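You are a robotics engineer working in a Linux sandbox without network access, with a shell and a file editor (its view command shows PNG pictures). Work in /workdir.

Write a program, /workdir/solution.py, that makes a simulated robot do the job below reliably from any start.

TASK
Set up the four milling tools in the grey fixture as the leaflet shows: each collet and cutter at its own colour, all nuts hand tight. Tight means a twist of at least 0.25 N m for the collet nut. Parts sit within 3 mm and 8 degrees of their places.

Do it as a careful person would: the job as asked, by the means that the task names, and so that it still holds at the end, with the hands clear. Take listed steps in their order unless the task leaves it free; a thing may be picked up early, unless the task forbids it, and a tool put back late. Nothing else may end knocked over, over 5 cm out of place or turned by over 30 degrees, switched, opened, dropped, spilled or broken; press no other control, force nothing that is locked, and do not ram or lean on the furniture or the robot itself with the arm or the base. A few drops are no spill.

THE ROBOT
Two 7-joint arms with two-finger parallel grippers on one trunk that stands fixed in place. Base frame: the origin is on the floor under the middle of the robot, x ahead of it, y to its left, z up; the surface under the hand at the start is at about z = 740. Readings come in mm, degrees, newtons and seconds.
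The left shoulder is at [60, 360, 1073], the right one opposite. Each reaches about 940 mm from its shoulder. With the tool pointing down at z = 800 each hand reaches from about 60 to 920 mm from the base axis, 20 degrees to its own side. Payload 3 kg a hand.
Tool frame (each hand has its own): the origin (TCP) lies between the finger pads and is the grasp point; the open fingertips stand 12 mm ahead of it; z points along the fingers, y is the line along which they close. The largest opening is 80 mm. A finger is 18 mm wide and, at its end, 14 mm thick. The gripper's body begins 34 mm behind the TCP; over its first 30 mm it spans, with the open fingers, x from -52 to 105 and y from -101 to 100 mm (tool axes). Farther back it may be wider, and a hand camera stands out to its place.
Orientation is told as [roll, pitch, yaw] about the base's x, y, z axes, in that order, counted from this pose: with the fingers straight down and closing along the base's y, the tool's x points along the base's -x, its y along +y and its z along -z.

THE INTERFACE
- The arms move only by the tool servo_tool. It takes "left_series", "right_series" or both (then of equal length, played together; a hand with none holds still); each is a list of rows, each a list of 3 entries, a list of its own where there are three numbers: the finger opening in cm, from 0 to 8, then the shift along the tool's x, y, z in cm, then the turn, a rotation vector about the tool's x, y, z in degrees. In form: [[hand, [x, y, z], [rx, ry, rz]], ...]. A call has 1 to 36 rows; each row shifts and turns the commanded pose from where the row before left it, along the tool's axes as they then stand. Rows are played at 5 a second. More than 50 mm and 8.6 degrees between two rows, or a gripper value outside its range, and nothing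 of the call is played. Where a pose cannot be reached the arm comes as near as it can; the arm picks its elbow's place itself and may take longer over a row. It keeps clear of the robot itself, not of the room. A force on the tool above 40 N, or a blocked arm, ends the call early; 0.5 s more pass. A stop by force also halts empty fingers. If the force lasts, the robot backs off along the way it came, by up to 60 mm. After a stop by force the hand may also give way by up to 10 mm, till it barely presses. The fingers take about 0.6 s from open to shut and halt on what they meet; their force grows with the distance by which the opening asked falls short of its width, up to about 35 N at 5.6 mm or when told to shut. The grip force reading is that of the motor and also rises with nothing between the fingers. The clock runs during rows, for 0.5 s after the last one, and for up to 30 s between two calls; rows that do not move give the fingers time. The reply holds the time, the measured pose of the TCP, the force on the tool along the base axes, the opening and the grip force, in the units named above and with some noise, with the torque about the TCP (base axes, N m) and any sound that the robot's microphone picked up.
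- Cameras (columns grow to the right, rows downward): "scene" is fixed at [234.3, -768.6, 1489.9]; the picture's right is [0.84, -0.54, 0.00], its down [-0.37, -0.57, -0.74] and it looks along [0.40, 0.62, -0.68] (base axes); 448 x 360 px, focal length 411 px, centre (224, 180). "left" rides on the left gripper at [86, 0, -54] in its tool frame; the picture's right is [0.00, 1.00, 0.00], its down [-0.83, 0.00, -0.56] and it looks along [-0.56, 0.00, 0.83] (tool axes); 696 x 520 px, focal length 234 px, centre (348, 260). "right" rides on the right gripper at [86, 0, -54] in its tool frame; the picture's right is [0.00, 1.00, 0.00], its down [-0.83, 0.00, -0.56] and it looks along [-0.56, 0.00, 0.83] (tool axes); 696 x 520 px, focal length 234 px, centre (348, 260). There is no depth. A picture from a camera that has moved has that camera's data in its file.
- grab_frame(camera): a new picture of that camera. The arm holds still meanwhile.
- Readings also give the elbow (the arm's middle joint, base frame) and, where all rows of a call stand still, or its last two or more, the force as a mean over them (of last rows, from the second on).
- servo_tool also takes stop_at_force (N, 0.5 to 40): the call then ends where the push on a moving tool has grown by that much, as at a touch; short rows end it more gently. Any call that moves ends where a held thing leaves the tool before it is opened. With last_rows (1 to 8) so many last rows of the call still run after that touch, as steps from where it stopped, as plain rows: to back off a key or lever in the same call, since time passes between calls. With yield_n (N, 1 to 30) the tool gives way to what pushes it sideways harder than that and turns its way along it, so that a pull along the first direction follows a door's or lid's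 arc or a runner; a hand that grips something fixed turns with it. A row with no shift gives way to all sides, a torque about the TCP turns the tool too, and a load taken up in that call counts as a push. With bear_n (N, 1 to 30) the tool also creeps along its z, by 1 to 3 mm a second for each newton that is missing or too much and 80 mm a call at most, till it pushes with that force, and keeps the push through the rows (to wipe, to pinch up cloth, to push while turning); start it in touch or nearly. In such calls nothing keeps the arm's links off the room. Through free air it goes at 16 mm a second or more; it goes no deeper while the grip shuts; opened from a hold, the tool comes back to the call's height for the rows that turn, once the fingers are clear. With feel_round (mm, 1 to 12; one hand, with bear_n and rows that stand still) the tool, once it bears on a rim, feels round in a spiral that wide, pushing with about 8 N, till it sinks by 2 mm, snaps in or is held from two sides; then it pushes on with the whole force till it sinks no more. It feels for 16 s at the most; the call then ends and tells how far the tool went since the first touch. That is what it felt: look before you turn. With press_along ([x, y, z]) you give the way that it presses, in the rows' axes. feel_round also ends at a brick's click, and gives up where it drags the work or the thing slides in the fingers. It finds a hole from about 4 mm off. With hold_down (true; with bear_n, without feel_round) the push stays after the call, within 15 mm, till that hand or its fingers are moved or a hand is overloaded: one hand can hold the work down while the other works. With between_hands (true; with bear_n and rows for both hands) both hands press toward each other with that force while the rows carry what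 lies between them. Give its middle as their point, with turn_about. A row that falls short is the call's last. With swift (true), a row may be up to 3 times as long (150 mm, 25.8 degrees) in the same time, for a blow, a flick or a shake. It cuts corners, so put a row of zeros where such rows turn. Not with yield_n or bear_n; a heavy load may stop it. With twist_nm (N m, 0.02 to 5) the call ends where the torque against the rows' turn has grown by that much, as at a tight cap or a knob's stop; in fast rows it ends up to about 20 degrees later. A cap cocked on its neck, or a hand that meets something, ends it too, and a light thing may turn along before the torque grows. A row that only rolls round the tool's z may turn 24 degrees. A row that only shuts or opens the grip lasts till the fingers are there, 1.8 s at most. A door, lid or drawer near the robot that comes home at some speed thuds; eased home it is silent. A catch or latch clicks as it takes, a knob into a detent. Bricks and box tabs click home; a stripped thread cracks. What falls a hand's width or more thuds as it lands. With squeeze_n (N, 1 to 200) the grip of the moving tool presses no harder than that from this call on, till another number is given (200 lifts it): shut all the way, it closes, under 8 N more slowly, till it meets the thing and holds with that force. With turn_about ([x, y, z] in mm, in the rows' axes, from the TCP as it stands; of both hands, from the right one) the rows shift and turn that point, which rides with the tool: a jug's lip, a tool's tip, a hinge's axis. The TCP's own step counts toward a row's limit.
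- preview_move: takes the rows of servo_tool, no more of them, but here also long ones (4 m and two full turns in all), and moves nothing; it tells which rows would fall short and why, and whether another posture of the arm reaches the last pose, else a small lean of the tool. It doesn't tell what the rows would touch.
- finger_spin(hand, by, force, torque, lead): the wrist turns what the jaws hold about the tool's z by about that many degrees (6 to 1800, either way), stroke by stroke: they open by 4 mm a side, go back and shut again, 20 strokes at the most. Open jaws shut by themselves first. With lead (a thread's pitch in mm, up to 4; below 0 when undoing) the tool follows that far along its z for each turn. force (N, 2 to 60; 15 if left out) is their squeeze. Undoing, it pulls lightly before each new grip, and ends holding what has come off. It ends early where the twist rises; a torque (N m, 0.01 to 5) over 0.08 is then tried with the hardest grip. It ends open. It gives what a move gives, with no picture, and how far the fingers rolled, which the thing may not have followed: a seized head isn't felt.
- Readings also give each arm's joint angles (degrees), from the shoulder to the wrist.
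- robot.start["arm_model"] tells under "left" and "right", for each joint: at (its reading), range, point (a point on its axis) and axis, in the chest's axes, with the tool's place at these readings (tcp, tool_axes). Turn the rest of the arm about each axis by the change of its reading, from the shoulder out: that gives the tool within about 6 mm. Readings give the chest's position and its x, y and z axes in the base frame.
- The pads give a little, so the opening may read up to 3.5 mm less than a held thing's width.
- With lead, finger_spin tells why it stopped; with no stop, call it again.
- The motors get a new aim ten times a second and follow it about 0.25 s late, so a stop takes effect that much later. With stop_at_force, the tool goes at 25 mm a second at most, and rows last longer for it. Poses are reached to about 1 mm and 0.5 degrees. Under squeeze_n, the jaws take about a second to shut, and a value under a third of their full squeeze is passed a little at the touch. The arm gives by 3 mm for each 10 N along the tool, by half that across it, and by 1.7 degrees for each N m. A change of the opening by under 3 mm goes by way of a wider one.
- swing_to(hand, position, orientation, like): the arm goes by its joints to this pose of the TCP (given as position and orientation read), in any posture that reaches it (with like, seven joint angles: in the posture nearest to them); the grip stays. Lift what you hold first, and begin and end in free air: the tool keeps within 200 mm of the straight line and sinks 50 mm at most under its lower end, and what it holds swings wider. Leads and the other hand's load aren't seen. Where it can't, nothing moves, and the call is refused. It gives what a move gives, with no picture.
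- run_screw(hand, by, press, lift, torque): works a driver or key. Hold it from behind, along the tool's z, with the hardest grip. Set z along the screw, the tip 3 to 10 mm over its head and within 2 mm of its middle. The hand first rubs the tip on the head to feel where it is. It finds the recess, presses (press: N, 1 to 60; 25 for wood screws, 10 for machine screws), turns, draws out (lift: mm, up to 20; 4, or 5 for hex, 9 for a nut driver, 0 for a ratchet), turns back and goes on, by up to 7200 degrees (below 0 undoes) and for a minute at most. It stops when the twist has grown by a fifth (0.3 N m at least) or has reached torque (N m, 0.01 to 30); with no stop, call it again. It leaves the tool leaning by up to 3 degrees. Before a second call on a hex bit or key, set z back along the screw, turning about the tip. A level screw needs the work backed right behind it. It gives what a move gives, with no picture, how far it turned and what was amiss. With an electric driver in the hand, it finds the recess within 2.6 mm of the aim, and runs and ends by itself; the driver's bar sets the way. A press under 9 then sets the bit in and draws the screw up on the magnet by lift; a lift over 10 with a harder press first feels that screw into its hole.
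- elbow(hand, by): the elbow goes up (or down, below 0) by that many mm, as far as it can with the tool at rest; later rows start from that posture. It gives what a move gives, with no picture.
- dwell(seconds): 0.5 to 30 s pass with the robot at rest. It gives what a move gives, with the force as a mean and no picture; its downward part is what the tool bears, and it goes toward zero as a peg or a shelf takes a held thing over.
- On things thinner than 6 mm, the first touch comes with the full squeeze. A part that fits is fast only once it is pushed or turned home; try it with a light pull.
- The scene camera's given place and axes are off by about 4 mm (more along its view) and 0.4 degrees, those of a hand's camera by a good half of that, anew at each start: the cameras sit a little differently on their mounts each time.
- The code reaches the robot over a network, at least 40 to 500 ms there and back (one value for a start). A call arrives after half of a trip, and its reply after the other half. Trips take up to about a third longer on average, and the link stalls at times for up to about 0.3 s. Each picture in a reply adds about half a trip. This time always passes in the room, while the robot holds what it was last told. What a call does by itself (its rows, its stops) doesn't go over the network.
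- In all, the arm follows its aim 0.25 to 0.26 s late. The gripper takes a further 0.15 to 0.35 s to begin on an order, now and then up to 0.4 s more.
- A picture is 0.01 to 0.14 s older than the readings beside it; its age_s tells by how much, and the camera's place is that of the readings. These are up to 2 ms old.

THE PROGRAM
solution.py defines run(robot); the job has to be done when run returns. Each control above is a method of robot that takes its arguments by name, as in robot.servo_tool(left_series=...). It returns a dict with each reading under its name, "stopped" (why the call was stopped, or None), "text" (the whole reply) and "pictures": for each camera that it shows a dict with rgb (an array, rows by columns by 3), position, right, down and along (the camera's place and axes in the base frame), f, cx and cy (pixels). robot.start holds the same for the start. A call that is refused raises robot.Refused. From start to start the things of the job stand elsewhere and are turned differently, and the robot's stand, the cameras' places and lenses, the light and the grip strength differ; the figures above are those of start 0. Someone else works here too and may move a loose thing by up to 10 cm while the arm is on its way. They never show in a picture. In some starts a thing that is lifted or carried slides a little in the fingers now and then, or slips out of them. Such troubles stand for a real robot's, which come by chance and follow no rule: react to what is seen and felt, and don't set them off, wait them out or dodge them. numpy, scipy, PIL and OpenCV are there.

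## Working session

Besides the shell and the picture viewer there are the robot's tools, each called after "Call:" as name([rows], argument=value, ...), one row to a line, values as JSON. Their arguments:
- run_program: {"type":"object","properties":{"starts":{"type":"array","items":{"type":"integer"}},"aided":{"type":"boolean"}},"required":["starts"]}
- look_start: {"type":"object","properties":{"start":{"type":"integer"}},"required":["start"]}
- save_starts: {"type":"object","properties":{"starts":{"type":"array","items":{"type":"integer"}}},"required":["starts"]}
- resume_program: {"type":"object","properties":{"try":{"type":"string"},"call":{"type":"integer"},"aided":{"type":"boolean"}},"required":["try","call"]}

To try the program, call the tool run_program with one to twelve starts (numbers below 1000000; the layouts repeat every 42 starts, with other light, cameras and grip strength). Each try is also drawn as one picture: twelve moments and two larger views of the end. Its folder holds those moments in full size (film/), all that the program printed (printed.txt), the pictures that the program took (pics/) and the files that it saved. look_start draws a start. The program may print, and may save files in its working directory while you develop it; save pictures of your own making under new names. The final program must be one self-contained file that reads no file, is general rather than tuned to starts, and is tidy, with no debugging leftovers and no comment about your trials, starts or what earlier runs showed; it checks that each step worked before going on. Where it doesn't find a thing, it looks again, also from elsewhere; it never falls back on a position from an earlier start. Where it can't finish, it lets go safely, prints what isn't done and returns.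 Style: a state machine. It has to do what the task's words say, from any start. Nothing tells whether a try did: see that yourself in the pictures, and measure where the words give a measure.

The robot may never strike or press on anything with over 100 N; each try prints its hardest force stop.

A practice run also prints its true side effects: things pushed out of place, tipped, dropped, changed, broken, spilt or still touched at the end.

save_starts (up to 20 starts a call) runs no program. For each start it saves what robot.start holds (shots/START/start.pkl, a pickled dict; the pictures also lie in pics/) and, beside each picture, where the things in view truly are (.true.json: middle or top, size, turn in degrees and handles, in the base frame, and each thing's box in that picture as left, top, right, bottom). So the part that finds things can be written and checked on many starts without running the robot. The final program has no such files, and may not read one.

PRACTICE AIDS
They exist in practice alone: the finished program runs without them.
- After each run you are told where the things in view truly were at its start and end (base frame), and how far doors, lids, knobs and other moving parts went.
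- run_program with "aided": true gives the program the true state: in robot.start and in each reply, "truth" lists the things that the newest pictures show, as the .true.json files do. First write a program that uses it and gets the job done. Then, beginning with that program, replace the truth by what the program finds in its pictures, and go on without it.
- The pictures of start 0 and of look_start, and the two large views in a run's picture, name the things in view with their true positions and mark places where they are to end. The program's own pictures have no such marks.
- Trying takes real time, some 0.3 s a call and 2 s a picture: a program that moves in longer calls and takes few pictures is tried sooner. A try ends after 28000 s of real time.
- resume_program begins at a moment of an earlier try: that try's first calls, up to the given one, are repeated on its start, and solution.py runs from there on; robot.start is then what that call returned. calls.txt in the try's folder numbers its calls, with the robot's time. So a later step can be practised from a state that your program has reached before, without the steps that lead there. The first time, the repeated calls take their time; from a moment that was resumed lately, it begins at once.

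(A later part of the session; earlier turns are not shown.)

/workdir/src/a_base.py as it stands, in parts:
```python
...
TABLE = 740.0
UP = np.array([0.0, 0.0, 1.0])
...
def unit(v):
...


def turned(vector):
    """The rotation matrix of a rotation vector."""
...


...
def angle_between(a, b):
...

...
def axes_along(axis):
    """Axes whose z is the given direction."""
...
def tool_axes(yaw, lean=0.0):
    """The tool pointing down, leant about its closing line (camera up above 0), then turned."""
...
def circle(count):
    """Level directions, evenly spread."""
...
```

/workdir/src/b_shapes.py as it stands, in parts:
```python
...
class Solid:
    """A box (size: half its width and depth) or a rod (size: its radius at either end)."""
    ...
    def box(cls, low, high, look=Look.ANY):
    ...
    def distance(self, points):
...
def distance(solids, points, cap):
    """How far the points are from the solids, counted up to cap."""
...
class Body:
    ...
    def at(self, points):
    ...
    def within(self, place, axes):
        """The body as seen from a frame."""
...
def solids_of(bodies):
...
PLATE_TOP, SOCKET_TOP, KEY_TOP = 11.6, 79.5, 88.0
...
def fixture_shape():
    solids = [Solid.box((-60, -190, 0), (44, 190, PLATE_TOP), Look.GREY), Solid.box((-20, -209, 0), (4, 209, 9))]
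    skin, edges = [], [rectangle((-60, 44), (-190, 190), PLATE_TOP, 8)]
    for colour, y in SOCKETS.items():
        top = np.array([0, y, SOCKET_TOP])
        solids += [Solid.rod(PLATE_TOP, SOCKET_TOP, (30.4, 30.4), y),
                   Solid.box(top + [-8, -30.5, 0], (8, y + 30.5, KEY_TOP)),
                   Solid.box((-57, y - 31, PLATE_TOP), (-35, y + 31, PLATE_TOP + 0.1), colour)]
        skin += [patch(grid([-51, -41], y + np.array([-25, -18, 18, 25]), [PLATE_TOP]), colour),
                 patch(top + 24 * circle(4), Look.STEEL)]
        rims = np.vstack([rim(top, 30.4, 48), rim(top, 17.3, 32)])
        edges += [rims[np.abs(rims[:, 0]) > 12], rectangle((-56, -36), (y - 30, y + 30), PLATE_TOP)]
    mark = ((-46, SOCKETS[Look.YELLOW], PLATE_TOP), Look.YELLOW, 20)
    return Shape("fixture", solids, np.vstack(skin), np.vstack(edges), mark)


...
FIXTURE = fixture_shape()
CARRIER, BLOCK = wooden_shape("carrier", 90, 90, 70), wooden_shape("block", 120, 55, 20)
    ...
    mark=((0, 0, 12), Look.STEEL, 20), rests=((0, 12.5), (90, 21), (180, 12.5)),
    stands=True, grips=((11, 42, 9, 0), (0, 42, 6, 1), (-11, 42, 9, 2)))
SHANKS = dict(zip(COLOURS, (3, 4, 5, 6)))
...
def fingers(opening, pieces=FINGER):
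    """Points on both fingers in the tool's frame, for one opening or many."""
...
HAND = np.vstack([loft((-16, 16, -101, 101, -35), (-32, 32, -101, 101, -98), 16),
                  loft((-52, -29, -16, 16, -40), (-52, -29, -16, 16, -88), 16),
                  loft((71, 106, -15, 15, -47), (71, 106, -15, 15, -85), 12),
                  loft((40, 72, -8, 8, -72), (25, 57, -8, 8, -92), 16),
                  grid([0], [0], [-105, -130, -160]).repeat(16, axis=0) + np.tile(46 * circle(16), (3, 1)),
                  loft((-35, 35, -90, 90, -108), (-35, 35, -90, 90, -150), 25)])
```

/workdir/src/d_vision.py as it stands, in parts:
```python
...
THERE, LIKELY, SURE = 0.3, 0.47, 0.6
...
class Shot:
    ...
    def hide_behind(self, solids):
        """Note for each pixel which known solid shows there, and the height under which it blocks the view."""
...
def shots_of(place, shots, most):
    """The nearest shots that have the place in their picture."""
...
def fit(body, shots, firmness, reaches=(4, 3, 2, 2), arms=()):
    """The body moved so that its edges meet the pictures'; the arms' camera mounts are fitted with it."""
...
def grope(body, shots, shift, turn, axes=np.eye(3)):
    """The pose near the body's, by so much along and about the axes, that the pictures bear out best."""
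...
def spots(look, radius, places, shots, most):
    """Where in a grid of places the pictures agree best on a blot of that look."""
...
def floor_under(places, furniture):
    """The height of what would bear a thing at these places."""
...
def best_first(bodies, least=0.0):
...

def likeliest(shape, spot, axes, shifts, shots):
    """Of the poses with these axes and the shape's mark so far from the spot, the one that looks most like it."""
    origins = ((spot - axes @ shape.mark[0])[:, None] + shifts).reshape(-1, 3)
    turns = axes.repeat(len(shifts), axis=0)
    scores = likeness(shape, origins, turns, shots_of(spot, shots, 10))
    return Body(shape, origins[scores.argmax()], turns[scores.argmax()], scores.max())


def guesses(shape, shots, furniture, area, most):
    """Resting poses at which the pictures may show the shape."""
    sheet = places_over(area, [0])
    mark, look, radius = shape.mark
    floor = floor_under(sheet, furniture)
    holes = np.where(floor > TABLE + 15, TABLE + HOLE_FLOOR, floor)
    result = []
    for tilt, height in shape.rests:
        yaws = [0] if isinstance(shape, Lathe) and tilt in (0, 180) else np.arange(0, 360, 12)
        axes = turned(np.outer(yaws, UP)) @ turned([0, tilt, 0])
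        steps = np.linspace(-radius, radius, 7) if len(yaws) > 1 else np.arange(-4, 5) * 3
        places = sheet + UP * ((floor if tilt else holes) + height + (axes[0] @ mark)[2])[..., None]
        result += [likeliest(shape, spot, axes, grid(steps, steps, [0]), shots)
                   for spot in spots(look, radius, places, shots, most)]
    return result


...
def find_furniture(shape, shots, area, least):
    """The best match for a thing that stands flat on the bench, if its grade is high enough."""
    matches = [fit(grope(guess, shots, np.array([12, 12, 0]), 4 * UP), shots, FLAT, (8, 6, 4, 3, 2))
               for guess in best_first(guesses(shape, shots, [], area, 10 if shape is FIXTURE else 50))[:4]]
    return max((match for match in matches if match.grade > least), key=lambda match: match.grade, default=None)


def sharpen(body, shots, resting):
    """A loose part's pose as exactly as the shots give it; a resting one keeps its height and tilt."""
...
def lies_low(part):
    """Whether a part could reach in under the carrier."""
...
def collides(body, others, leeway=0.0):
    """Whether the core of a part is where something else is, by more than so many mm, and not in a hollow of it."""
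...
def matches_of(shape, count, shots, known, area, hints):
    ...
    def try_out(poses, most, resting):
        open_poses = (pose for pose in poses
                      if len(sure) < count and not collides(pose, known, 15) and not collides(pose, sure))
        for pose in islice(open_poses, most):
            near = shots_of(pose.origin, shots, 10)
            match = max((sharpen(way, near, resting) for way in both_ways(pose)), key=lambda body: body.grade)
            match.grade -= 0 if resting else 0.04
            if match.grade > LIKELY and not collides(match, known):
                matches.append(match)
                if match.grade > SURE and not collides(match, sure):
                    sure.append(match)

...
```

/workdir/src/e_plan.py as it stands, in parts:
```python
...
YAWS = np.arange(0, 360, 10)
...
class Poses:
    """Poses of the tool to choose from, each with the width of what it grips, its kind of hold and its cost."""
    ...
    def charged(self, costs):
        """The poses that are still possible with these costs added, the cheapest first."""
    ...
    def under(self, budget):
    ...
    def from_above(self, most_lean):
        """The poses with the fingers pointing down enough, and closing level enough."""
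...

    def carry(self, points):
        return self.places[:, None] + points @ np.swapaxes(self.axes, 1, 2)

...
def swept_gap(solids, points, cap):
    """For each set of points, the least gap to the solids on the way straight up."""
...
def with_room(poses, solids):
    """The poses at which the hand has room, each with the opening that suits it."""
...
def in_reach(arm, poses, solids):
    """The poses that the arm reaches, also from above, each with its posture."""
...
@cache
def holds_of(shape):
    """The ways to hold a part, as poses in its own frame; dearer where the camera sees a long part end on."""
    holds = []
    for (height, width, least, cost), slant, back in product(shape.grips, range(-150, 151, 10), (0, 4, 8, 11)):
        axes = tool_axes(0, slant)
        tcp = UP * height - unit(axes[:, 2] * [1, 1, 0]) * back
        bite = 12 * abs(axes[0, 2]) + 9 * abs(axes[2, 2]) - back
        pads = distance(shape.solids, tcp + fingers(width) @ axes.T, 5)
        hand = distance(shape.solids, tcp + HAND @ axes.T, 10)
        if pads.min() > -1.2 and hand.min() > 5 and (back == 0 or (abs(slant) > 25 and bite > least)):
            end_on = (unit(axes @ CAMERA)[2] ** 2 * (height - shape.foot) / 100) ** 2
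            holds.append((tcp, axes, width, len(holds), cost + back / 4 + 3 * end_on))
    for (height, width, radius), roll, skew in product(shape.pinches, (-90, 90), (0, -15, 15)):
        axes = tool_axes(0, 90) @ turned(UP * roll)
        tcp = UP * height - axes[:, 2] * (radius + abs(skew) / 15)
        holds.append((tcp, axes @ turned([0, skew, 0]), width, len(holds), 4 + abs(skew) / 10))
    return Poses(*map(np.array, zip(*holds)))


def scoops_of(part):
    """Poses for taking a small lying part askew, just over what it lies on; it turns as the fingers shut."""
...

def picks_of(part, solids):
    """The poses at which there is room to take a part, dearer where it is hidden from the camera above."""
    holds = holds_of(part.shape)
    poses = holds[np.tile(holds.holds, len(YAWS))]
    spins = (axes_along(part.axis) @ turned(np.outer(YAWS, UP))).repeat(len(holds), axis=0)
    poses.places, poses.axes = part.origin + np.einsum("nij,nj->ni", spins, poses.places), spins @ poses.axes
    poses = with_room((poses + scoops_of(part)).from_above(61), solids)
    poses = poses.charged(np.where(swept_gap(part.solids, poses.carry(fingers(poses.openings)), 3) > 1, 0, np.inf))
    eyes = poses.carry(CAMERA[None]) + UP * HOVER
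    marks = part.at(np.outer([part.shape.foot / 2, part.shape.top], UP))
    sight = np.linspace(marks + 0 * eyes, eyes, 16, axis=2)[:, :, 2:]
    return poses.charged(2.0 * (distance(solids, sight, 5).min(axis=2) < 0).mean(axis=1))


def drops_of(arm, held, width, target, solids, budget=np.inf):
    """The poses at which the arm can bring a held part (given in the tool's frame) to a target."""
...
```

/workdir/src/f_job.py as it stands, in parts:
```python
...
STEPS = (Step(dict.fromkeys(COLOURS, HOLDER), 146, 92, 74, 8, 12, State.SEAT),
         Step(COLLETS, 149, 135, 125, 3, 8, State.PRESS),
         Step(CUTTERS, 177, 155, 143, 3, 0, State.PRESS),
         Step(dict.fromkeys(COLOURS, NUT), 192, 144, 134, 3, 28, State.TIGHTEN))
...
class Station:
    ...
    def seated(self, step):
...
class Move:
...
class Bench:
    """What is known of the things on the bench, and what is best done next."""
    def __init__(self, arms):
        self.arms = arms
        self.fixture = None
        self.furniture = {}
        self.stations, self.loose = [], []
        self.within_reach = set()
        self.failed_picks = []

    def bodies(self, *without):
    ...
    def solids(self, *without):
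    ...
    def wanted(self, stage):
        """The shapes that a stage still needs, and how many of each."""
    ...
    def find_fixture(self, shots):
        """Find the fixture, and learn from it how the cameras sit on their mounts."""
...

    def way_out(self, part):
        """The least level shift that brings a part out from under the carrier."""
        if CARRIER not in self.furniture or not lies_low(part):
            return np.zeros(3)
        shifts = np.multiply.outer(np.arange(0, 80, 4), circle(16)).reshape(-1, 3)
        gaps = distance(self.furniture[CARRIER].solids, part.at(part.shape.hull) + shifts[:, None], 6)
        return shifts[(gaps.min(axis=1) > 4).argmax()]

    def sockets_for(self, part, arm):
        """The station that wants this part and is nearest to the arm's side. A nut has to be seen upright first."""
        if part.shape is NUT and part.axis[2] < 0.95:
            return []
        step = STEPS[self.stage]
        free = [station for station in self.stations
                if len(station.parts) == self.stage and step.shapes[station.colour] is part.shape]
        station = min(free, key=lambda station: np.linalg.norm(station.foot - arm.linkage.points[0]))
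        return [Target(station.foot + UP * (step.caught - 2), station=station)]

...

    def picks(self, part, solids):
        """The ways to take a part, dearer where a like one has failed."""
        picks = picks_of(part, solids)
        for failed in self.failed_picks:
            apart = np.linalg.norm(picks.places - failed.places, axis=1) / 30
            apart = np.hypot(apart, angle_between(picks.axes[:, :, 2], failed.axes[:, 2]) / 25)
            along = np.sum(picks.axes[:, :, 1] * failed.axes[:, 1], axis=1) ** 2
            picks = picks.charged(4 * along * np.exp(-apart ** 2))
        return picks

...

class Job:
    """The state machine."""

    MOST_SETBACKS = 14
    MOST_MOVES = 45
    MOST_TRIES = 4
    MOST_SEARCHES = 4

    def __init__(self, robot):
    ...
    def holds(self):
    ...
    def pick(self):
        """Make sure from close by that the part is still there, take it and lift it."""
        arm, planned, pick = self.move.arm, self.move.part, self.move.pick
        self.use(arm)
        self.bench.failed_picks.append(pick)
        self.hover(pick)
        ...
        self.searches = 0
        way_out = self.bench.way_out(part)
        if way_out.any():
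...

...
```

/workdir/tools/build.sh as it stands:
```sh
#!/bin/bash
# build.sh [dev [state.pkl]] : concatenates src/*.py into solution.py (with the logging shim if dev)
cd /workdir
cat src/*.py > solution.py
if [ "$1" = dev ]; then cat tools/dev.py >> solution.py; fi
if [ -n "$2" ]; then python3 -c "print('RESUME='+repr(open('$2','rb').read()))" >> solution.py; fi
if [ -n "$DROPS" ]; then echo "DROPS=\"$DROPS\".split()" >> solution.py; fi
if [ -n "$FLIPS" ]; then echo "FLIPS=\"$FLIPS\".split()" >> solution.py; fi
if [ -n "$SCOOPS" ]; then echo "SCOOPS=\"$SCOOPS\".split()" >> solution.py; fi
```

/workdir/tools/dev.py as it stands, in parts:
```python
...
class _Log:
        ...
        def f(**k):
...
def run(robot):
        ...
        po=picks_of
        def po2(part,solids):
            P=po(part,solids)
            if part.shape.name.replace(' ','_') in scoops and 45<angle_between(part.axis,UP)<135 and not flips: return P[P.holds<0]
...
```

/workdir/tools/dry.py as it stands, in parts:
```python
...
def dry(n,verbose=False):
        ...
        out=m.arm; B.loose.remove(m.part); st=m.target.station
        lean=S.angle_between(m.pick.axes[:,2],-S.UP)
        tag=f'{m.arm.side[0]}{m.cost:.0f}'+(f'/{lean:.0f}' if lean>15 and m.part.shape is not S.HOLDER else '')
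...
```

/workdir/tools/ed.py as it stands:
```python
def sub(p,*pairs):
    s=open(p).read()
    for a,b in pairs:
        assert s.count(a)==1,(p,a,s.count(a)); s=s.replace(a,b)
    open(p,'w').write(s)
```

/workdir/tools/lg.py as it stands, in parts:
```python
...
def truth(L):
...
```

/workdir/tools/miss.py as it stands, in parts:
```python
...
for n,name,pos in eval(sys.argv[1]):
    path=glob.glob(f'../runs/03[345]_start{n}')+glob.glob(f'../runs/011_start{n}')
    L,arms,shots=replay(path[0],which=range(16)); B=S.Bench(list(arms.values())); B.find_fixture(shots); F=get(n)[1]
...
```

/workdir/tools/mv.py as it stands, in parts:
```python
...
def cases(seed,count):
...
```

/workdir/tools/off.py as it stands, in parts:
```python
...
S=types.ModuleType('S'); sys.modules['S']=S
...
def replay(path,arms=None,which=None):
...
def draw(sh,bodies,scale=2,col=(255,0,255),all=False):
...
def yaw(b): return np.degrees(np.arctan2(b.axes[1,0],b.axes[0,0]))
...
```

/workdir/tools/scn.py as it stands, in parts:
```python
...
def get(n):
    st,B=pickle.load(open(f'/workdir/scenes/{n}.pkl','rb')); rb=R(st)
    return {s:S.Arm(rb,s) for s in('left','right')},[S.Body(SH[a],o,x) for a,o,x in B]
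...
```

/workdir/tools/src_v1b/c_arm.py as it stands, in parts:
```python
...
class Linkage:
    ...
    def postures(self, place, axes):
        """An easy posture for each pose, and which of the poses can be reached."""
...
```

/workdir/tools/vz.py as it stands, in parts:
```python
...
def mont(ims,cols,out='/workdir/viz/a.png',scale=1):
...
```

```bash
cd /workdir/tools; pkill -f allv.py; cat > m24.py <<'E'
from off import *
from scn import get
for n in (18,38,4):
    L,arms,shots=replay(f'../runs/011_start{n}',which=range(16)); B=S.Bench(list(arms.values())); B.find_fixture(shots)
    for s in shots: s.hide_behind(B.solids())
    print(n,[(t['centre'],t['yaw']) for t in truth(L) if 'carrier' in t['name']])
    G=S.best_first(S.guesses(S.CARRIER,shots,[],S.BENCH+B.fixture.origin[:2,None],50))
    for g in G[:8]:
        r=S.fit(S.grope(g,shots,np.array([12,12,0]),4*S.UP),shots,S.FLAT,(8,6,4,3,2)); print('  ',g.origin,round(yaw(g)),'%.2f'%g.grade,'->',r.origin,round(yaw(r)),'%.2f'%r.grade)
E
python3 m24.py & python3 miss.py "[(24,'n',(808,-178))]"; python3 -c "
from scn import *
print([b.origin for b in get(24)[1] if b.shape is S.NUT])"; wait
```

```text
24 [808.0, -178.0, 752.0] 106.0 0 from truth [ 808.02 -178.64  752.09] [-0. -0.  1.] g0.66 collides [] like [0.77] found near: []
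    guess 3 [ 807.96 -177.89  752.5 ] [0. 0. 1.] 0.78 -> [ 808. -179.  753.] [-0.  0.  1.] 0.67
    guess 7 [ 803.54 -175.62  761.  ] [-0.1  -0.99  0.  ] 0.52 -> [ 805. -174.  760.] [-0.07 -1.   -0.  ] 0.39
    guess 19 [ 804.96 -177.89  752.5 ] [ 0.  0. -1.] 0.47 -> [ 808. -178.  752.] [ 0.  0. -1.] 0.43
[array([813.68, 130.32, 752.57]), array([ 699.75, -209.58,  752.56]), array([ 740.24, -280.42,  752.53]), array([202.8 , 405.3 , 761.02])]
18 []
   [926.37 685.18 740.  ] -156 0.69 -> [944.62 716.64 740.  ] 180 0.51
   [937.04 685.18 740.  ] 48 0.69 -> [916.67 717.55 740.  ] 47 0.26
   [931.04 685.18 740.  ] 36 0.69 -> [926.41 709.01 740.  ] 21 0.26
   [899.04 685.18 740.  ] -48 0.68 -> [905.4  699.34 740.  ] -53 0.26
   [855.04 685.18 740.  ] 72 0.67 -> [831.67 716.99 740.  ] 90 0.39
   [643.04 325.18 740.  ] 0 0.67 -> [650.48 319.47 740.  ] 0 0.73
   [646.37 309.84 740.  ] 0 0.67 -> [650.48 319.47 740.  ] 0 0.73
   [641.71 319.84 740.  ] 0 0.66 -> [650.48 319.47 740.  ] 0 0.73
38 [([606.0, 324.0, 775.0], -94.0)]
   [929.87 686.57 740.  ] 24 0.70 -> [943.01 717.28 740.  ] 0 0.52
   [934.54 686.57 740.  ] -144 0.69 -> [956.98 707.81 740.  ] -149 0.23
   [923.87 686.57 740.  ] 24 0.69 -> [940.13 712.94 740.  ] 6 0.29
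   [902.54 686.57 740.  ] -156 0.69 -> [940.14 712.89 740.  ] -174 0.29
   [602.54 322.57 740.  ] 180 0.67 -> [604.93 325.25 740.  ] 176 0.72
   [858.54 686.57 740.  ] 24 0.67 -> [867.36 707.2  740.  ] 7 0.28
   [814.54 686.57 740.  ] 132 0.67 -> [842.21 712.71 740.  ] 137 0.23
   [607.87 319.23 740.  ] 84 0.67 -> [604.93 325.25 740.  ] 86 0.72
4 []
   [934.91 685.09 740.  ] 48 0.70 -> [952.45 713.38 740.  ] 66 0.30
   [942.91 685.09 740.  ] -108 0.69 -> [943.87 715.29 740.  ] -90 0.54
   [898.91 685.09 740.  ] 24 0.69 -> [924.25 726.33 740.  ] 24 0.26
   [854.91 685.09 740.  ] 144 0.69 -> [860.84 678.34 740.  ] 143 0.30
   [810.91 685.09 740.  ] 36 0.67 -> [824.23 691.11 740.  ] 30 0.21
   [650.91 320.42 740.  ] 180 0.67 -> [650.14 319.67 740.  ] 180 0.72
   [652.24 315.09 740.  ] 0 0.66 -> [650.14 319.67 740.  ] 0 0.72
   [651.57 321.09 740.  ] 0 0.66 -> [650.14 319.67 740.  ] 0 0.72
```

```bash
cd /workdir/tools; cat > m24.py <<'E'
from off import *
from scn import get
L,arms,shots=replay(f'../runs/011_start24',which=range(16)); B=S.Bench(list(arms.values())); B.find_fixture(shots); F=get(24)[1]
b=[b for b in F if b.shape is S.NUT][-1]; print(F[0].origin,b.axis)
for s in shots: s.hide_behind(S.solids_of(F[:4]))
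near=S.shots_of(b.origin,shots,10); print(len(near),S.sharpen(b,near,True).grade)
mont([draw(s,[b],1) for s in near[:2]],2)
E
python3 m24.py
```

```text
[ 629.96 -120.89  740.  ] [-0.84 -0.54  0.  ]
1 0.41569639217042637
```

View /workdir/viz/a.png

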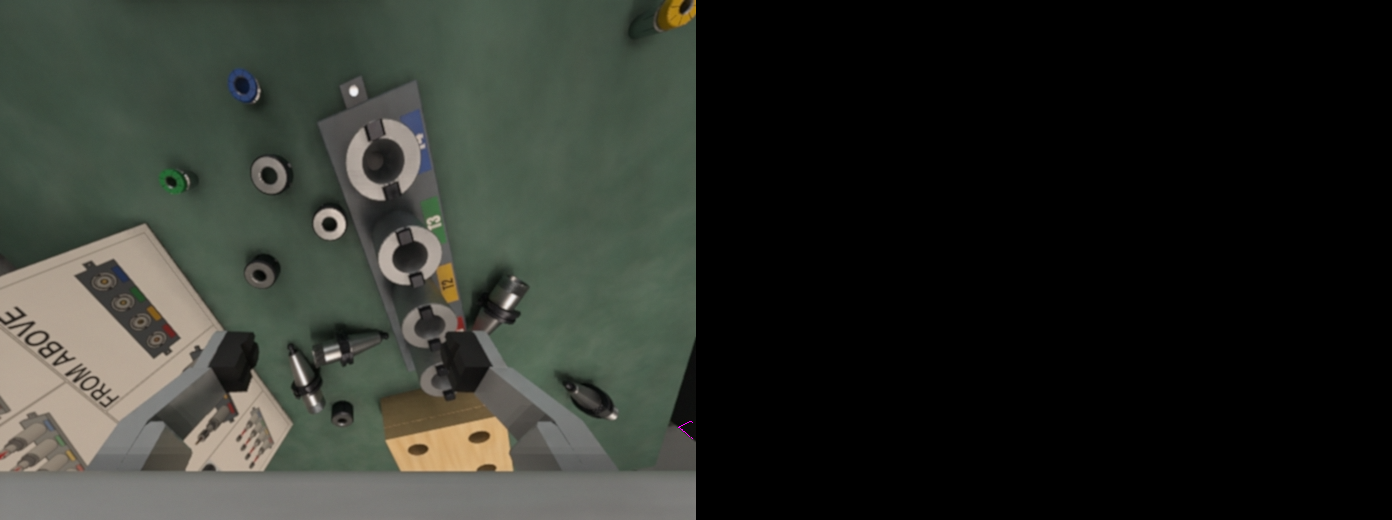

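```bash
cd /workdir/tools; python3 - <<'E'
from ed import sub
sub('../src/d_vision.py',
('steps = np.linspace(-radius, radius, 7) if len(yaws) > 1','steps = np.linspace(-1, 1, 7) * min(radius, 16) if len(yaws) > 1'),
('''def likeliest(shape''','''def lies_in(area, body):
    return all(low < at < high for at, (low, high) in zip(body.origin, area))


def likeliest(shape'''),
('''                   for spot in spots(look, radius, places, shots, most)]
    return result
''','''                   for spot in spots(look, radius, places, shots, most)]
    return [guess for guess in result if lies_in(area, guess)]
'''),
('''if match.grade > LIKELY and not collides(match, known):''','''if match.grade > LIKELY and lies_in(area, match) and not collides(match, known):'''),
('''(guesses(shape, shots, [], area, 10 if shape is FIXTURE else 50))[:4]]''','''(guesses(shape, shots, [], area, 10 if shape is FIXTURE else 50))[:8]]'''))
E
(nohup python3 allv.py ../runs/011_start{18,24,38,4} $(grep -v 011_ /tmp/all.txt) ../runs/011_start{1,12,13,15,2,32,35,41} > /tmp/v1.txt 2>&1 &); cat mv.py
```

```text
# coverage of the planner for parts that someone has moved
from scn import *
from dataclasses import replace
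def cases(seed,count):
    rng=np.random.default_rng(seed)
    while count:
        n=int(rng.choice([1,2,4,12,13,15,18,24,32,35,38,41])); arms,F=get(n); A=list(arms.values())
        p=F[4+rng.integers(len(F)-4)]; stage=[i for i,s in enumerate(S.STEPS) if p.shape in s.shapes.values()][0]
        if stage==2 or p.origin[2]>765 or (stage==1 and p.origin[2]>760): continue
        q=replace(p,origin=p.origin+S.heading(rng.uniform(0,360))*rng.uniform(40,100))
        others=[b for b in F if b is not p]
        if S.distance(S.solids_of(others),q.at(q.shape.hull),20).min()<8: continue
        B=S.Bench(A); B.fixture=F[0]; B.furniture={b.shape:b for b in F[1:4]}
        B.stations=[S.Station(c,F[0].at([0,y,0])) for c,y in S.SOCKETS.items()]
        free=[s for s in B.stations if S.STEPS[stage].shapes[s.colour] is p.shape]; free=free[rng.integers(len(free))]
        for st in B.stations:
            k=stage+(st is not free); st.parts=[st.seated(s) for s in S.STEPS[:k]]; st.done=k
        later={s for step in S.STEPS[stage+1:] for s in step.shapes.values()}
        B.loose=[q]+[b for b in F[4:] if b.shape in later]; B.stranded=lambda:[]
        count-=1
        yield n,B,q
if __name__=='__main__':
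    k=0
    for n,B,q in cases(int(sys.argv[1]),int(sys.argv[2])):
        c=B.pick_cost(q,B.bodies(q)); k+=1
        if c>12:
            d=min(np.linalg.norm(q.origin-a.linkage.points[0]) for a in B.arms)
            gaps={b.shape.name:int(S.distance(b.solids,q.at(q.shape.hull),99).min()) for b in B.bodies(q)}
            free=B.pick_cost(q,[q][:0])
            print(k,n,q.shape.name,q.origin.round(),f'cost {c:.0f} alone {free:.0f} reach {d:.0f}',{a:b for a,b in gaps.items() if b<70},'other:',bool(B.next_move(B.arms[0])) if c==np.inf else '',flush=True)
```

```bash
cd /workdir/tools; cat > p29.py <<'E'
from scn import *
from dataclasses import replace
arms,F=get(29); A=list(arms.values())
part=min(F,key=lambda b:np.linalg.norm(b.origin-[746,-32,753]))
so=[]
for s in S.FIXTURE.solids:
    if not s.is_rod and s.size==(8,30.5): so+=[replace(s,centre=s.centre+[0,k*23.9,0],size=(8,6.6)) for k in(-1,1)]
    else: so.append(s)
print(len(so),len(S.FIXTURE.solids)); S.FIXTURE.solids=so
solids=S.solids_of(F[:4]); r=np.random.default_rng(0); N=150000
G=r.uniform([-30,0,-16,-12,8],[30,25,6,12,21],(N,5)); G[N//2:]=G[N//2:]*[1,-1,-1,-1,1]+[180,0,0,0,0]
axes=S.tool_axes(G[:,0],G[:,1])@S.turned(np.outer(G[:,2],[1,0,0]))
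places=part.origin+S.UP*G[:,4:5]+S.unit(axes[:,:,0]*[1,1,0])*G[:,3:4]
side=S.unit(axes[:,:,1]*[1,1,0]); bite=[]; ys=[]
for s in (1,-1):
    pts=part.origin+s*20.8*side[:,None]+np.linspace(-12,10,23)[:,None]*S.UP; loc=np.einsum('nmi,nij->nmj',pts-places[:,None],axes)
    bite.append(np.minimum(9-abs(loc[...,0]),12-loc[...,2]).max(axis=1))
bite=np.minimum(*bite)
hull=part.at(part.shape.hull); y=np.einsum('mi,ni->nm',hull,axes[:,:,1])-np.einsum('ni,ni->n',places,axes[:,:,1])[:,None]
W=np.ptp(y,axis=1); places=places+axes[:,:,1]*((y.max(1)+y.min(1))/2)[:,None]
P=S.Poses(places,axes,W,np.arange(N),np.zeros(N))[bite>1.5]; print(len(P))
def g(f): return np.concatenate([(lambda X: np.minimum(S.distance(solids,X,12).min(axis=1),X[...,2].min(axis=1)-740))(f(P[i:i+3000])) for i in range(0,len(P),3000)])
gap=np.zeros(N); fg=np.zeros(N); gap[P.holds]=g(lambda p:p.carry(S.HAND)); fg[P.holds]=g(lambda p:p.carry(S.fingers(p.widths+7)))
P=P[(gap[P.holds]>2)&(fg[P.holds]>1)]; print(len(P))
for a in A[1:]:
    Q=S.in_reach(a,P,solids); print(a.side,len(Q))
    h=Q.holds; o=np.argsort(-np.minimum.reduce([gap[h]-1,bite[h],fg[h]+2,(Q.postures[:,3]-30)/3]))
    for i in o[:25]: h=Q.holds[i]; print('   ',G[h].round(),'gap %.1f fg %.1f bite %.1f cost %.1f q4 %.0f'%(gap[h],fg[h],bite[h],Q.costs[i],Q.postures[i,3]))
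E
python3 p29.py; cat /tmp/v1.txt | cut -c1-200; timeout 300 python3 mv.py 5 400
```

```text
18 14
76135
16449
right 1050
    [-17.  16.  -7.  -6.  13.] gap 5.4 fg 4.0 bite 4.4 cost 0.5 q4 46
    [-10.  14.  -3.   2.  17.] gap 5.0 fg 6.5 bite 4.5 cost 0.7 q4 44
    [-16.  17.  -7.  -4.  13.] gap 4.9 fg 2.2 bite 5.7 cost 0.7 q4 44
    [-14.  15.  -5.   1.  15.] gap 4.9 fg 3.6 bite 5.7 cost 0.4 q4 46
    [-16.  16.  -5.  -3.  15.] gap 4.8 fg 4.2 bite 4.7 cost 0.9 q4 43
    [-15.  12.  -4.  -5.  16.] gap 5.1 fg 6.3 bite 3.7 cost 0.3 q4 49
    [-15.  16.  -5.  -4.  11.] gap 4.7 fg 3.5 bite 5.8 cost 1.0 q4 42
    [-16.  20. -12.  -7.  12.] gap 4.7 fg 2.7 bite 3.6 cost 0.8 q4 43
    [-16.  13.  -6.  -5.  15.] gap 4.5 fg 4.6 bite 4.5 cost 0.2 q4 50
    [-13.  13.  -2.  -2.  18.] gap 6.8 fg 8.7 bite 3.5 cost 0.9 q4 42
    [169. -18.  11.   7.  13.] gap 5.0 fg 3.8 bite 3.7 cost 1.2 q4 41
    [-16.  21. -12.  -7.  11.] gap 4.5 fg 1.6 bite 4.7 cost 1.0 q4 42
    [-11.  16.  -3.   3.  18.] gap 7.4 fg 7.2 bite 3.5 cost 1.1 q4 41
    [-11.  14.  -4.   0.  15.] gap 4.5 fg 4.6 bite 6.0 cost 0.6 q4 44
    [208.  -0.  14.   3.  13.] gap 4.5 fg 3.4 bite 3.7 cost 0.6 q4 60
    [-14.  19. -10.  -4.  13.] gap 4.7 fg 1.5 bite 4.3 cost 1.1 q4 41
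    [-13.  12.  -5.  -3.  16.] gap 4.4 fg 6.0 bite 4.0 cost 0.2 q4 50
    [-13.  15.  -5.   2.  14.] gap 4.4 fg 2.1 bite 5.2 cost 0.5 q4 46
    [-10.  15.  -3.   1.  17.] gap 4.9 fg 6.6 bite 4.4 cost 1.2 q4 40
    [-16.  17.  -7.  -4.  11.] gap 5.6 fg 2.4 bite 6.0 cost 1.2 q4 40
    [-10.  13.  -3.   3.  17.] gap 4.4 fg 6.7 bite 4.4 cost 0.4 q4 47
    [-18.  14.  -3.  -6.  14.] gap 4.4 fg 6.1 bite 4.4 cost 0.7 q4 44
    [-14.  16.  -6.  -4.  16.] gap 4.5 fg 5.3 bite 3.4 cost 0.9 q4 42
    [-17.  15.  -8.  -8.  13.] gap 4.5 fg 5.2 bite 3.4 cost 0.3 q4 49
    [-13.  15.  -6.  -7.  12.] gap 4.9 fg 6.3 bite 3.5 cost 1.2 q4 40
18 True 20 52s 0.59 0.73 0.70 0.59 worst 1.4
11 32 collet nut [ 885. -130.  752.] cost inf alone 1 reach 915 {'leaflet': 23} other: False
12 13 collet nut [ 893. -139.  752.] cost inf alone 1 reach 919 {'leaflet': 18} other: False
29 32 collet nut [851.  84. 752.] cost inf alone 0 reach 897 {'carrier': 40} other: False
55 32 collet nut [864. -77. 752.] cost inf alone 1 reach 911 {'leaflet': 51} other: False
136 18 collet nut [816.  46. 752.] cost inf alone 0 reach 879 {'leaflet': 42} other: False
144 32 green collet [ 948. -430.  757.] cost 12 alone 4 reach 945 {'leaflet': 37} other: 
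182 24 collet nut [ 885. -132.  753.] cost inf alone 1 reach 914 {'leaflet': 14} other: False
184 32 green collet [ 958. -470.  757.] cost inf alone inf reach 959 {} other: False
186 4 collet nut [847. -64. 752.] cost inf alone 0 reach 899 {'leaflet': 33} other: False
223 13 collet nut [ 897. -150.  752.] cost inf alone 1 reach 921 {'leaflet': 13} other: False
246 32 tool holder [953. 114. 763.] cost inf alone 20 reach 977 {'leaflet': 36} other: False
250 13 green collet [ 996. -644.  757.] cost inf alone inf reach 1028 {} other: False
252 2 collet nut [842.  11. 752.] cost inf alone 1 reach 914 {'leaflet': 12} other: False
273 12 collet nut [866.   4. 752.] cost inf alone 3 reach 937 {'leaflet': 18} other: False
292 32 collet nut [908.  27. 752.] cost inf alone inf reach 966 {'leaflet': 21} other: False
303 38 collet nut [867.  94. 752.] cost inf alone 1 reach 908 {'leaflet': 8} other: False
334 32 collet nut [ 871. -169.  752.] cost inf alone 0 reach 893 {'leaflet': 32} other: False
357 41 collet nut [869.   4. 752.] cost inf alone 3 reach 940 {'leaflet': 18} other: False
389 1 collet nut [704.  35. 752.] cost inf alone 0 reach 790 {'fixture': 9} other: False
395 13 collet nut [ 899. -138.  752.] cost inf alone 2 reach 925 {'leaflet': 11} other: False
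```

```bash
cd /workdir/tools; python3 - <<'E'
from ed import sub
sub('../src/b_shapes.py',
('''                   Solid.box(top + [-8, -30.5, 0], (8, y + 30.5, KEY_TOP)),
''','''                   Solid.box(top + [-8, 17, 0], (8, y + 30.5, KEY_TOP)),
                   Solid.box(top + [-8, -30.5, 0], (8, y - 17, KEY_TOP)),
'''),
('grips=((11, 42, 9, 0), (0, 42, 6, 1), (-11, 42, 9, 2)))','grips=((11, 42, 9, 0), (16, 42, 9, 2), (0, 42, 6, 1), (-11, 42, 9, 2)))'))
sub('../src/e_plan.py',
('''def holds_of(shape):
    """The ways to hold a part, as poses in its own frame; dearer where the camera sees a long part end on."""
    holds = []
    for (height, width, least, cost), slant, back in product(shape.grips, range(-150, 151, 10), (0, 4, 8, 11)):''',
'''def holds_of(shape, step):
    """The ways to hold a part, as poses in its own frame; dearer where the camera sees a long part end on."""
    holds = []
    for (height, width, least, cost), slant, back in product(shape.grips, range(-150, 151, step), (0, 4, 8, 11)):'''),
('''def picks_of(part, solids):
    """The poses at which there is room to take a part, dearer where it is hidden from the camera above."""
    holds = holds_of(part.shape)
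    poses = holds[np.tile(holds.holds, len(YAWS))]
    spins = (axes_along(part.axis) @ turned(np.outer(YAWS, UP))).repeat(len(holds), axis=0)
''','''def picks_of(part, solids, step=10):
    """The poses, so many degrees apart, with room to take a part; dearer where the camera above can't see it."""
    holds, turns = holds_of(part.shape, step), np.arange(0, 360, step)
    poses = holds[np.tile(holds.holds, len(turns))]
    spins = (axes_along(part.axis) @ turned(np.outer(turns, UP))).repeat(len(holds), axis=0)
'''))
E
cat > p29.py <<'E'
from scn import *
from dataclasses import replace
arms,F=get(29); A=list(arms.values())
p0=min(F,key=lambda b:np.linalg.norm(b.origin-[746,-32,753])); solids=S.solids_of(F[:4])
for d in ([0,0,0],[-1,0,0],[1,0,0],[0,2,0],[0,-2,0],[-1.5,1.5,0]):
  part=replace(p0,origin=p0.origin+d)
  for step in (10,5):
    t0=time.time(); P=S.picks_of(part,solids,step); t1=time.time(); Q=S.in_reach(A[1],P,solids)
    print(d,step,len(P),len(Q),'%.1f %.1fs'%(t1-t0,time.time()-t1),Q.costs[:4],*([S.Rotation.from_matrix(Q.axes[0]@S.FINGERS_DOWN).as_euler('ZYX',degrees=True),Q.places[0]-part.origin,Q.postures[0,3].round()] if len(Q) else []))
E
python3 p29.py; cat > mv2.py <<'E'
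from mv import *
k=0
for n,B,q in cases(5,400):
    k+=1
    if k not in (11,12,29,55,136,144,182,184,186,223,246,252,273,292,303,334,357,389,395): continue
    so=B.solids(q); r=[]
    for step in (10,5):
        P=S.picks_of(q,so,step); r.append(min(S.in_reach(a,P,so).least for a in B.arms))
    r.append(min(S.in_reach(a,P,S.solids_of([B.fixture])).least for a in B.arms))
    print(k,n,q.shape.name,q.origin.round(),B.fixture.origin[:2].round(),len(P),np.round(r,1),flush=True)
E
python3 mv2.py;  cat /tmp/v1.txt | cut -c1-200
```

```text
[0, 0, 0] 10 91 0 0.2 0.0s []
[0, 0, 0] 5 335 0 0.7 0.1s []
[-1, 0, 0] 10 87 0 0.1 0.0s []
[-1, 0, 0] 5 324 0 0.4 0.1s []
[1, 0, 0] 10 91 0 0.1 0.0s []
[1, 0, 0] 5 340 0 0.5 0.1s []
[0, 2, 0] 10 91 0 0.1 0.0s []
[0, 2, 0] 5 335 0 0.4 0.1s []
[0, -2, 0] 10 91 0 0.1 0.0s []
[0, -2, 0] 5 336 0 0.4 0.1s []
[-1.5, 1.5, 0] 10 85 0 0.1 0.0s []
[-1.5, 1.5, 0] 5 319 0 0.4 0.1s []
11 13 green collet [ 909. -669.  757.] [ 681. -270.] 4388 [inf inf inf]
12 13 collet nut [ 893. -139.  752.] [ 681. -270.] 829 [inf inf 1.9]
29 32 collet nut [851.  84. 752.] [ 681. -170.] 1006 [inf 9.6 9.6]
55 13 green collet [ 852. -532.  757.] [ 681. -270.] 3699 [0.2 0.2 0.2]
136 15 tool holder [419.  46. 763.] [630. -19.] 1511 [1.1 0.9 0.9]
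144 1 tool holder [442.  51. 763.] [ 630. -121.] 1408 [0.9 0.9 0.9]
182 32 green collet [ 958. -470.  757.] [ 681. -170.] 1474 [inf inf inf]
184 4 collet nut [847. -64. 752.] [630. -21.] 958 [inf 5.8 0.4]
186 15 blue collet [ 621. -270.  751.] [630. -19.] 37 [5.9 5.9 5.9]
223 1 collet nut [ 788. -182.  752.] [ 630. -121.] 2214 [0.3 0.3 0.2]
246 2 tool holder [830. 152. 763.] [ 630. -121.] 171 [4.5 4.5 4.5]
252 1 yellow collet [ 471. -196.  757.] [ 630. -121.] 3814 [0.2 0.2 0.2]
273 32 collet nut [ 808. -210.  752.] [ 681. -170.] 1425 [0.7 0.6 0.2]
292 13 green collet [ 847. -556.  757.] [ 681. -270.] 3785 [0.2 0.2 0.2]
303 41 red collet [ 768. -306.  757.] [630. -70.] 3395 [0.2 0.2 0.2]
334 4 tool holder [359. 243. 763.] [630. -21.] 1440 [1.5 1.2 1.2]
357 38 collet nut [816. -83. 752.] [630. -19.] 1557 [4.4 2.1 0.2]
389 32 green collet [ 942. -499.  757.] [ 681. -170.] 3013 [5.5 5.2 5.1]
395 13 red collet [ 642. -534.  757.] [ 681. -270.] 434 [0.7 0.6 0.6]
18 True 20 52s 0.59 0.73 0.70 0.59 worst 1.4
24 True 20 56s 0.58 0.70 0.68 0.62 worst 1.1 [green cutter [578.0, -482.0, 781.0] tilt 0: e0.6 a0 g0.53]
38 True 20 60s 0.60 0.72 0.66 0.60 worst 1.5
4 True 20 41s 0.60 0.72 0.69 0.62 worst 1.5
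0 True 20 58s 0.60 0.69 0.72 0.58 worst 1.6 [blue collet [624.0, -461.0, 763.0] tilt 0: e0.9 a0 g0.54]
10 True 20 67s 0.58 0.71 0.68 0.63 worst 1.6
11 True 20 48s 0.58 0.70 0.70 0.61 worst 1.3
```

```bash
cd /workdir/tools; cp -r ../scenes ../scenes_fix; sed -i "s#st,B=pickle.load(open(f'/workdir/scenes/{n}.pkl','rb'))#st,B=pickle.load(open(f'/workdir/{os.environ.get(\"SC\",\"scenes\")}/{n}.pkl','rb'))#" scn.py; python3 - <<'E'
from ed import sub
sub('../src/e_plan.py',
('''def holds_of(shape, step):''','''def holds_of(shape):'''),
('range(-150, 151, step)','range(-150, 151, 10)'),
('''def picks_of(part, solids, step=10):
    """The poses, so many degrees apart, with room to take a part; dearer where the camera above can't see it."""
    holds, turns = holds_of(part.shape, step), np.arange(0, 360, step)
    poses = holds[np.tile(holds.holds, len(turns))]
    spins = (axes_along(part.axis) @ turned(np.outer(turns, UP))).repeat(len(holds), axis=0)
''','''def picks_of(part, solids, varied=False):
    """The poses at which there is room to take a part, dearer where it is hidden from the camera above."""
    holds = holds_of(part.shape)
    poses = holds[np.tile(holds.holds, len(YAWS))]
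    spins = (axes_along(part.axis) @ turned(np.outer(YAWS, UP))).repeat(len(holds), axis=0)
'''),
('''    poses = with_room((poses + scoops_of(part)).from_above(61), solids)
''','''    poses = poses.from_above(61).varied(80000) if varied else poses + scoops_of(part)
    poses = with_room(poses.from_above(61), solids)
'''),
('''    def carry(self, points):''','''    def varied(self, count):
        """So many poses near these, a little shifted and askew; dearer the more they are."""
        poses = self[np.arange(count) % len(self)]
        shifts, turns = np.random.default_rng(0).uniform(-1, 1, (2, count, 3)) * [[[4, 0, 2]], [[8, 5, 5]]]
        costs = np.linalg.norm(shifts, axis=1) / 2 + np.abs(turns[:, 0]) / 6
        return replace(poses, places=poses.places + np.einsum("nij,nj->ni", poses.axes, shifts),
                       axes=poses.axes @ turned(turns), costs=poses.costs + costs)

    def carry(self, points):'''))
E
sed -i 's/for step in (10,5):/for step in (False,True):/' p29.py; SC=scenes_fix python3 p29.py
```

```text
[0, 0, 0] False 91 0 0.2 0.0s []
[0, 0, 0] True 2187 2 3.2 0.3s [10.68 12.17] [-11.88  13.67   3.23] [-3.4   0.6  16.56] 47.0
[-1, 0, 0] False 87 0 0.1 0.0s []
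[-1, 0, 0] True 2096 3 2.9 0.3s [10.95 11.49 11.92] [-11.88  13.67   3.23] [-3.4   0.6  16.56] 48.0
[1, 0, 0] False 91 0 0.1 0.0s []
[1, 0, 0] True 2255 3 3.1 0.4s [10.54 12.31 16.8 ] [-11.88  13.67   3.23] [-3.4   0.6  16.56] 46.0
[0, 2, 0] False 91 0 0.1 0.0s []
[0, 2, 0] True 2178 2 3.1 0.4s [10.74 12.38] [-11.88  13.67   3.23] [-3.4   0.6  16.56] 46.0
[0, -2, 0] False 91 0 0.1 0.0s []
[0, -2, 0] True 2200 4 3.1 0.4s [10.61 11.24 11.87 17.29] [-11.88  13.67   3.23] [-3.4   0.6  16.56] 47.0
[-1.5, 1.5, 0] False 85 0 0.1 0.0s []
[-1.5, 1.5, 0] True 2047 2 3.2 0.3s [11.31 12.02] [-8.54 15.83  4.75] [ 1.61 -0.28 16.92] 35.0
```

```bash
cd /workdir/tools; python3 - <<'E'
from ed import sub
sub('../src/b_shapes.py',('(16, 42, 9, 2)','(16, 42, 9, 3)'))
sub('../src/e_plan.py',
('''def picks_of(part, solids, varied=False):
    """The poses at which there is room to take a part, dearer where it is hidden from the camera above."""
''','''def picks_of(part, solids, variant=0):
    """The poses with room to take a part, dearer where it is hidden from the camera above. Variant 0 is plain holds."""
'''),
('poses.from_above(61).varied(80000) if varied else','poses.from_above(61).varied(variant) if variant else'),
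('''    def varied(self, count):
        """So many poses near these, a little shifted and askew; dearer the more they are."""
        poses = self[np.arange(count) % len(self)]
        shifts, turns = np.random.default_rng(0).uniform(-1, 1, (2, count, 3)) * [[[4, 0, 2]], [[8, 5, 5]]]
''','''    def varied(self, seed, count=20000):
        """Many poses near these, a little shifted and askew; dearer the more they are so."""
        poses = self[np.arange(count) % len(self)]
        shifts, turns = np.random.default_rng(seed).uniform(-1, 1, (2, count, 3)) * [[[4, 0, 2]], [[8, 5, 5]]]
'''))
s=open('../src/f_job.py').read()
a=s.index('    def picks(self, part, solids):'); b=s.index('class Job:')
new='''    def picks(self, part, solids, variant):
        """The ways to take a part, dearer where a like one has failed."""
        picks = picks_of(part, solids, variant)
        for failed in self.failed_picks:
            apart = np.linalg.norm(picks.places - failed.places, axis=1) / 30
            apart = np.hypot(apart, angle_between(picks.axes[:, :, 2], failed.axes[:, 2]) / 25)
            along = np.sum(picks.axes[:, :, 1] * failed.axes[:, 1], axis=1) ** 2
            picks = picks.charged(4 * along * np.exp(-apart ** 2))
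        return picks

    def best_move(self, parts, targets_for, arm_out, variants=(0,)):
        """The cheapest way to take one of the parts to one of its targets."""
        best = Move()
        for part, variant in product(parts, variants):
            solids = self.solids(part)
            with_space = self.picks(part, solids, variant)
            for arm in self.arms:
                picks = in_reach(arm, with_space.charged(float(arm is not arm_out)).under(best.cost), solids)
                targets = targets_for(part, arm)
                for i, target in product(sorted(np.unique(picks.holds, return_index=True)[1]), targets):
                    pick = picks[i]
                    if pick.costs + target.cost < best.cost:
                        held = part.within(pick.places, pick.axes)
                        drops = drops_of(arm, held, pick.widths, target, solids, best.cost - pick.costs)
                        if pick.costs + drops.least < best.cost:
                            best = Move(pick.costs + drops.least, part, arm, pick, target)
        return best

    def pick_cost(self, part, bodies):
        solids = solids_of(bodies)
        picks = picks_of(part, solids)
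        return min(in_reach(arm, picks, solids).least for arm in self.arms)

    def stranded(self, least):
        """Parts of later stages that will cost so much or more to get at once the tools stand in the way."""
        result = []
        for stage in range(self.stage + 1, len(STEPS)):
            tools = [station.seated(step) for station in self.stations for step in STEPS[:stage + 1]]
            for part in self.loose:
                if part.shape in self.wanted(stage):
                    if part not in self.later_costs:
                        self.later_costs[part] = self.pick_cost(part, [self.fixture, *self.furniture.values(), *tools])
                    if self.later_costs[part] >= least:
                        result.append(part)
        return result

    def in_the_way(self, parts):
        """The loose parts without which one of these could be taken."""
        return [other for part, other in product(parts, self.loose)
                if other is not part and np.linalg.norm(other.origin - part.origin) < 200
                and np.isfinite(self.pick_cost(part, self.bodies(part, other)))]

    def move_aside(self, parts, arm_out):
        """Bring one of the parts to a free spot; else what blocks it; else the part after all, by an odd hold."""
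        return (self.best_move(parts, self.spots_for, arm_out)
                or self.best_move(self.in_the_way(parts), self.spots_for, arm_out)
                or self.best_move(parts, self.spots_for, arm_out, range(1, 13)))

    def next_move(self, arm_out):
        """Bring a stranded part forward if that is easy or will become too hard; else fit a part; else move one."""
        early = self.best_move(self.stranded(6), self.spots_for, arm_out)
        if early.cost >= 6:
            early = self.move_aside(self.stranded(12), arm_out)
        if early:
            return early
        due = [part for part in self.loose if part.shape in self.wanted(self.stage)]
        direct = self.best_move(due, self.sockets_for, arm_out)
        if direct.cost < 10:
            return direct
        aside = self.move_aside(due, arm_out)
        return aside if aside.cost + 6 < direct.cost else direct


'''
s=s[:a]+new+s[b:]
s=s.replace('        self.within_reach = set()\n','        self.later_costs = {}\n')
a=s.index('    def way_out(self, part):'); b=s.index('    def sockets_for(')
s=s[:a]+'''    def way_out(self, part, hand):
        """The level shift, along the part if it can be, that frees it from whatever it reaches in under or into."""
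        block = [self.furniture[BLOCK]] if BLOCK in self.furniture else []
        if not lies_low(part) or floor_under(part.origin[None], block)[0] > TABLE:
            return np.zeros(3)
        shifts = np.multiply.outer(np.arange(0, 80, 4), circle(24)).reshape(-1, 3)
        points = np.vstack([part.at(part.shape.hull) + UP * 4, hand])
        gaps = swept_gap(self.solids(), points + shifts[:, None], 4)
        return shifts[np.argmin(3 * np.linalg.norm(shifts, axis=1) - 2 * np.abs(shifts @ part.axis) - 12 * gaps)]

'''+s[b:]
s=s.replace('way_out = self.bench.way_out(part)','way_out = self.bench.way_out(part, arm.place + np.vstack([HAND, fingers(arm.width)]) @ arm.axes.T)')
open('../src/f_job.py','w').write(s)
sub('dry.py',('''        lean=S.angle_between''','''        w=B.way_out(m.part,m.pick.places+np.vstack([S.HAND,S.fingers(m.pick.widths)])@m.pick.axes.T)
        if w.any(): o.append(f'<slide {w[:2].round()}>')
        lean=S.angle_between'''))
sub('mv.py',('B.stranded=lambda:[]','B.stranded=lambda k:[]'))
sub('dev.py',('def po2(part,solids):\n            P=po(part,solids)','def po2(part,solids,variant=0):\n            P=po(part,solids,variant)'))
E
SC=scenes_fix timeout 570 python3 dry.py 29 0 39 26 14 31 2>&1 | cut -c1-520; cat /tmp/v1.txt | tail -n +8| cut -c1-200
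```

```text
29 83s [nut@879,-66 w42.0 r5/30] <slide [4. 0.]> [nut@746,-32 w42 r10/16] r3 [holder@538,196 w28.0 r2] r4 [holder@827,104 w49.0 l4] l3 [holder@671,404 w16.0 l4] l4 | l1 r2 r1/20 r1 | r0 r0 r0 r0 | r2 r2/20 r2/20 r3 |
0 44s [nut@758,-89 w42.0 r5] [nut@875,-56 w42.0 r10/30] r3 l6 [holder@579,25 w32.0 l3] l2 [holder@804,25 w28.0 l4] l4 | l1 r2 r1 r1 | r0 r0 r0 r0 | r2 r2/20 r3 r3/20 |
39 40s r3 r7 [holder@715,203 w16.0 l5] l3 [holder@842,34 w16.0 l9] l3 | r2 r1 r1 r3/30 | r0 r0 r0 r0 | r2/20 r2 r5/20 r7/20 |
26 49s <slide [-12.  21.]> [holder@517,75 w28.0 r2] r3 r6 [holder@702,65 w32.0 r3] r4 [holder@798,147 w16.0 l6] l3 | l1 r2 r1 r1 | r0 r0 r0 r0 | r2 r3/20 r3/20 r3/20 |
14 47s l4 r6 [holder@529,45 w28.0 r2] r2 [nut@827,-104 w42.0 r3] [holder@844,-69 w28.0 r3] r4 | r1 r1 r1 r1 | r0 r0 r0 r0 | r2 r2 r2/20 l3 |
31 53s r3 r3 [holder@876,223 w28.0 l3] l3 <slide [-12.   0.]> [holder@508,175 w28.0 l3] l3 | r2 r1 r1 r3/30 | r0 r0 r0 r0 | r2 r2/20 r2/20 l3/20 |
14 True 20 39s 0.58 0.71 0.71 0.57 worst 1.4
16 True 20 33s 0.61 0.66 0.72 0.56 worst 2.4 [red collet [674.0, -396.0, 757.0] tilt 0: e2.4 a0 g0.61]
17 True 20 36s 0.60 0.70 0.74 0.58 worst 2.1
3 True 20 68s 0.59 0.72 0.68 0.58 worst 1.9
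5 True 20 40s 0.59 0.64 0.72 0.59 worst 2.0
6 True 20 37s 0.58 0.71 0.71 0.59 worst 1.7
7 True 20 39s 0.59 0.67 0.73 0.61 worst 1.6
8 True 20 33s 0.59 0.64 0.70 0.58 worst 1.4
9 True 20 54s 0.57 0.65 0.68 0.58 worst 1.6 [blue collet [513.0, -454.0, 763.0] tilt 0: e1.0 a0 g0.54]
19 True 20 40s 0.60 0.64 0.67 0.62 worst 1.5
```

```bash
cd /workdir; tools/build.sh dev; tail -3 solution.py; awk 'length>120' src/*.py
```

```text
    try: job.run()
    except Exception: _t(_tb.format_exc()); print(_tb.format_exc()[-600:])
    _t(f"end #{_L.n} t={_L.last['t']:.0f} cpu={_tm.process_time():.0f} setbacks {job.setbacks}")
```

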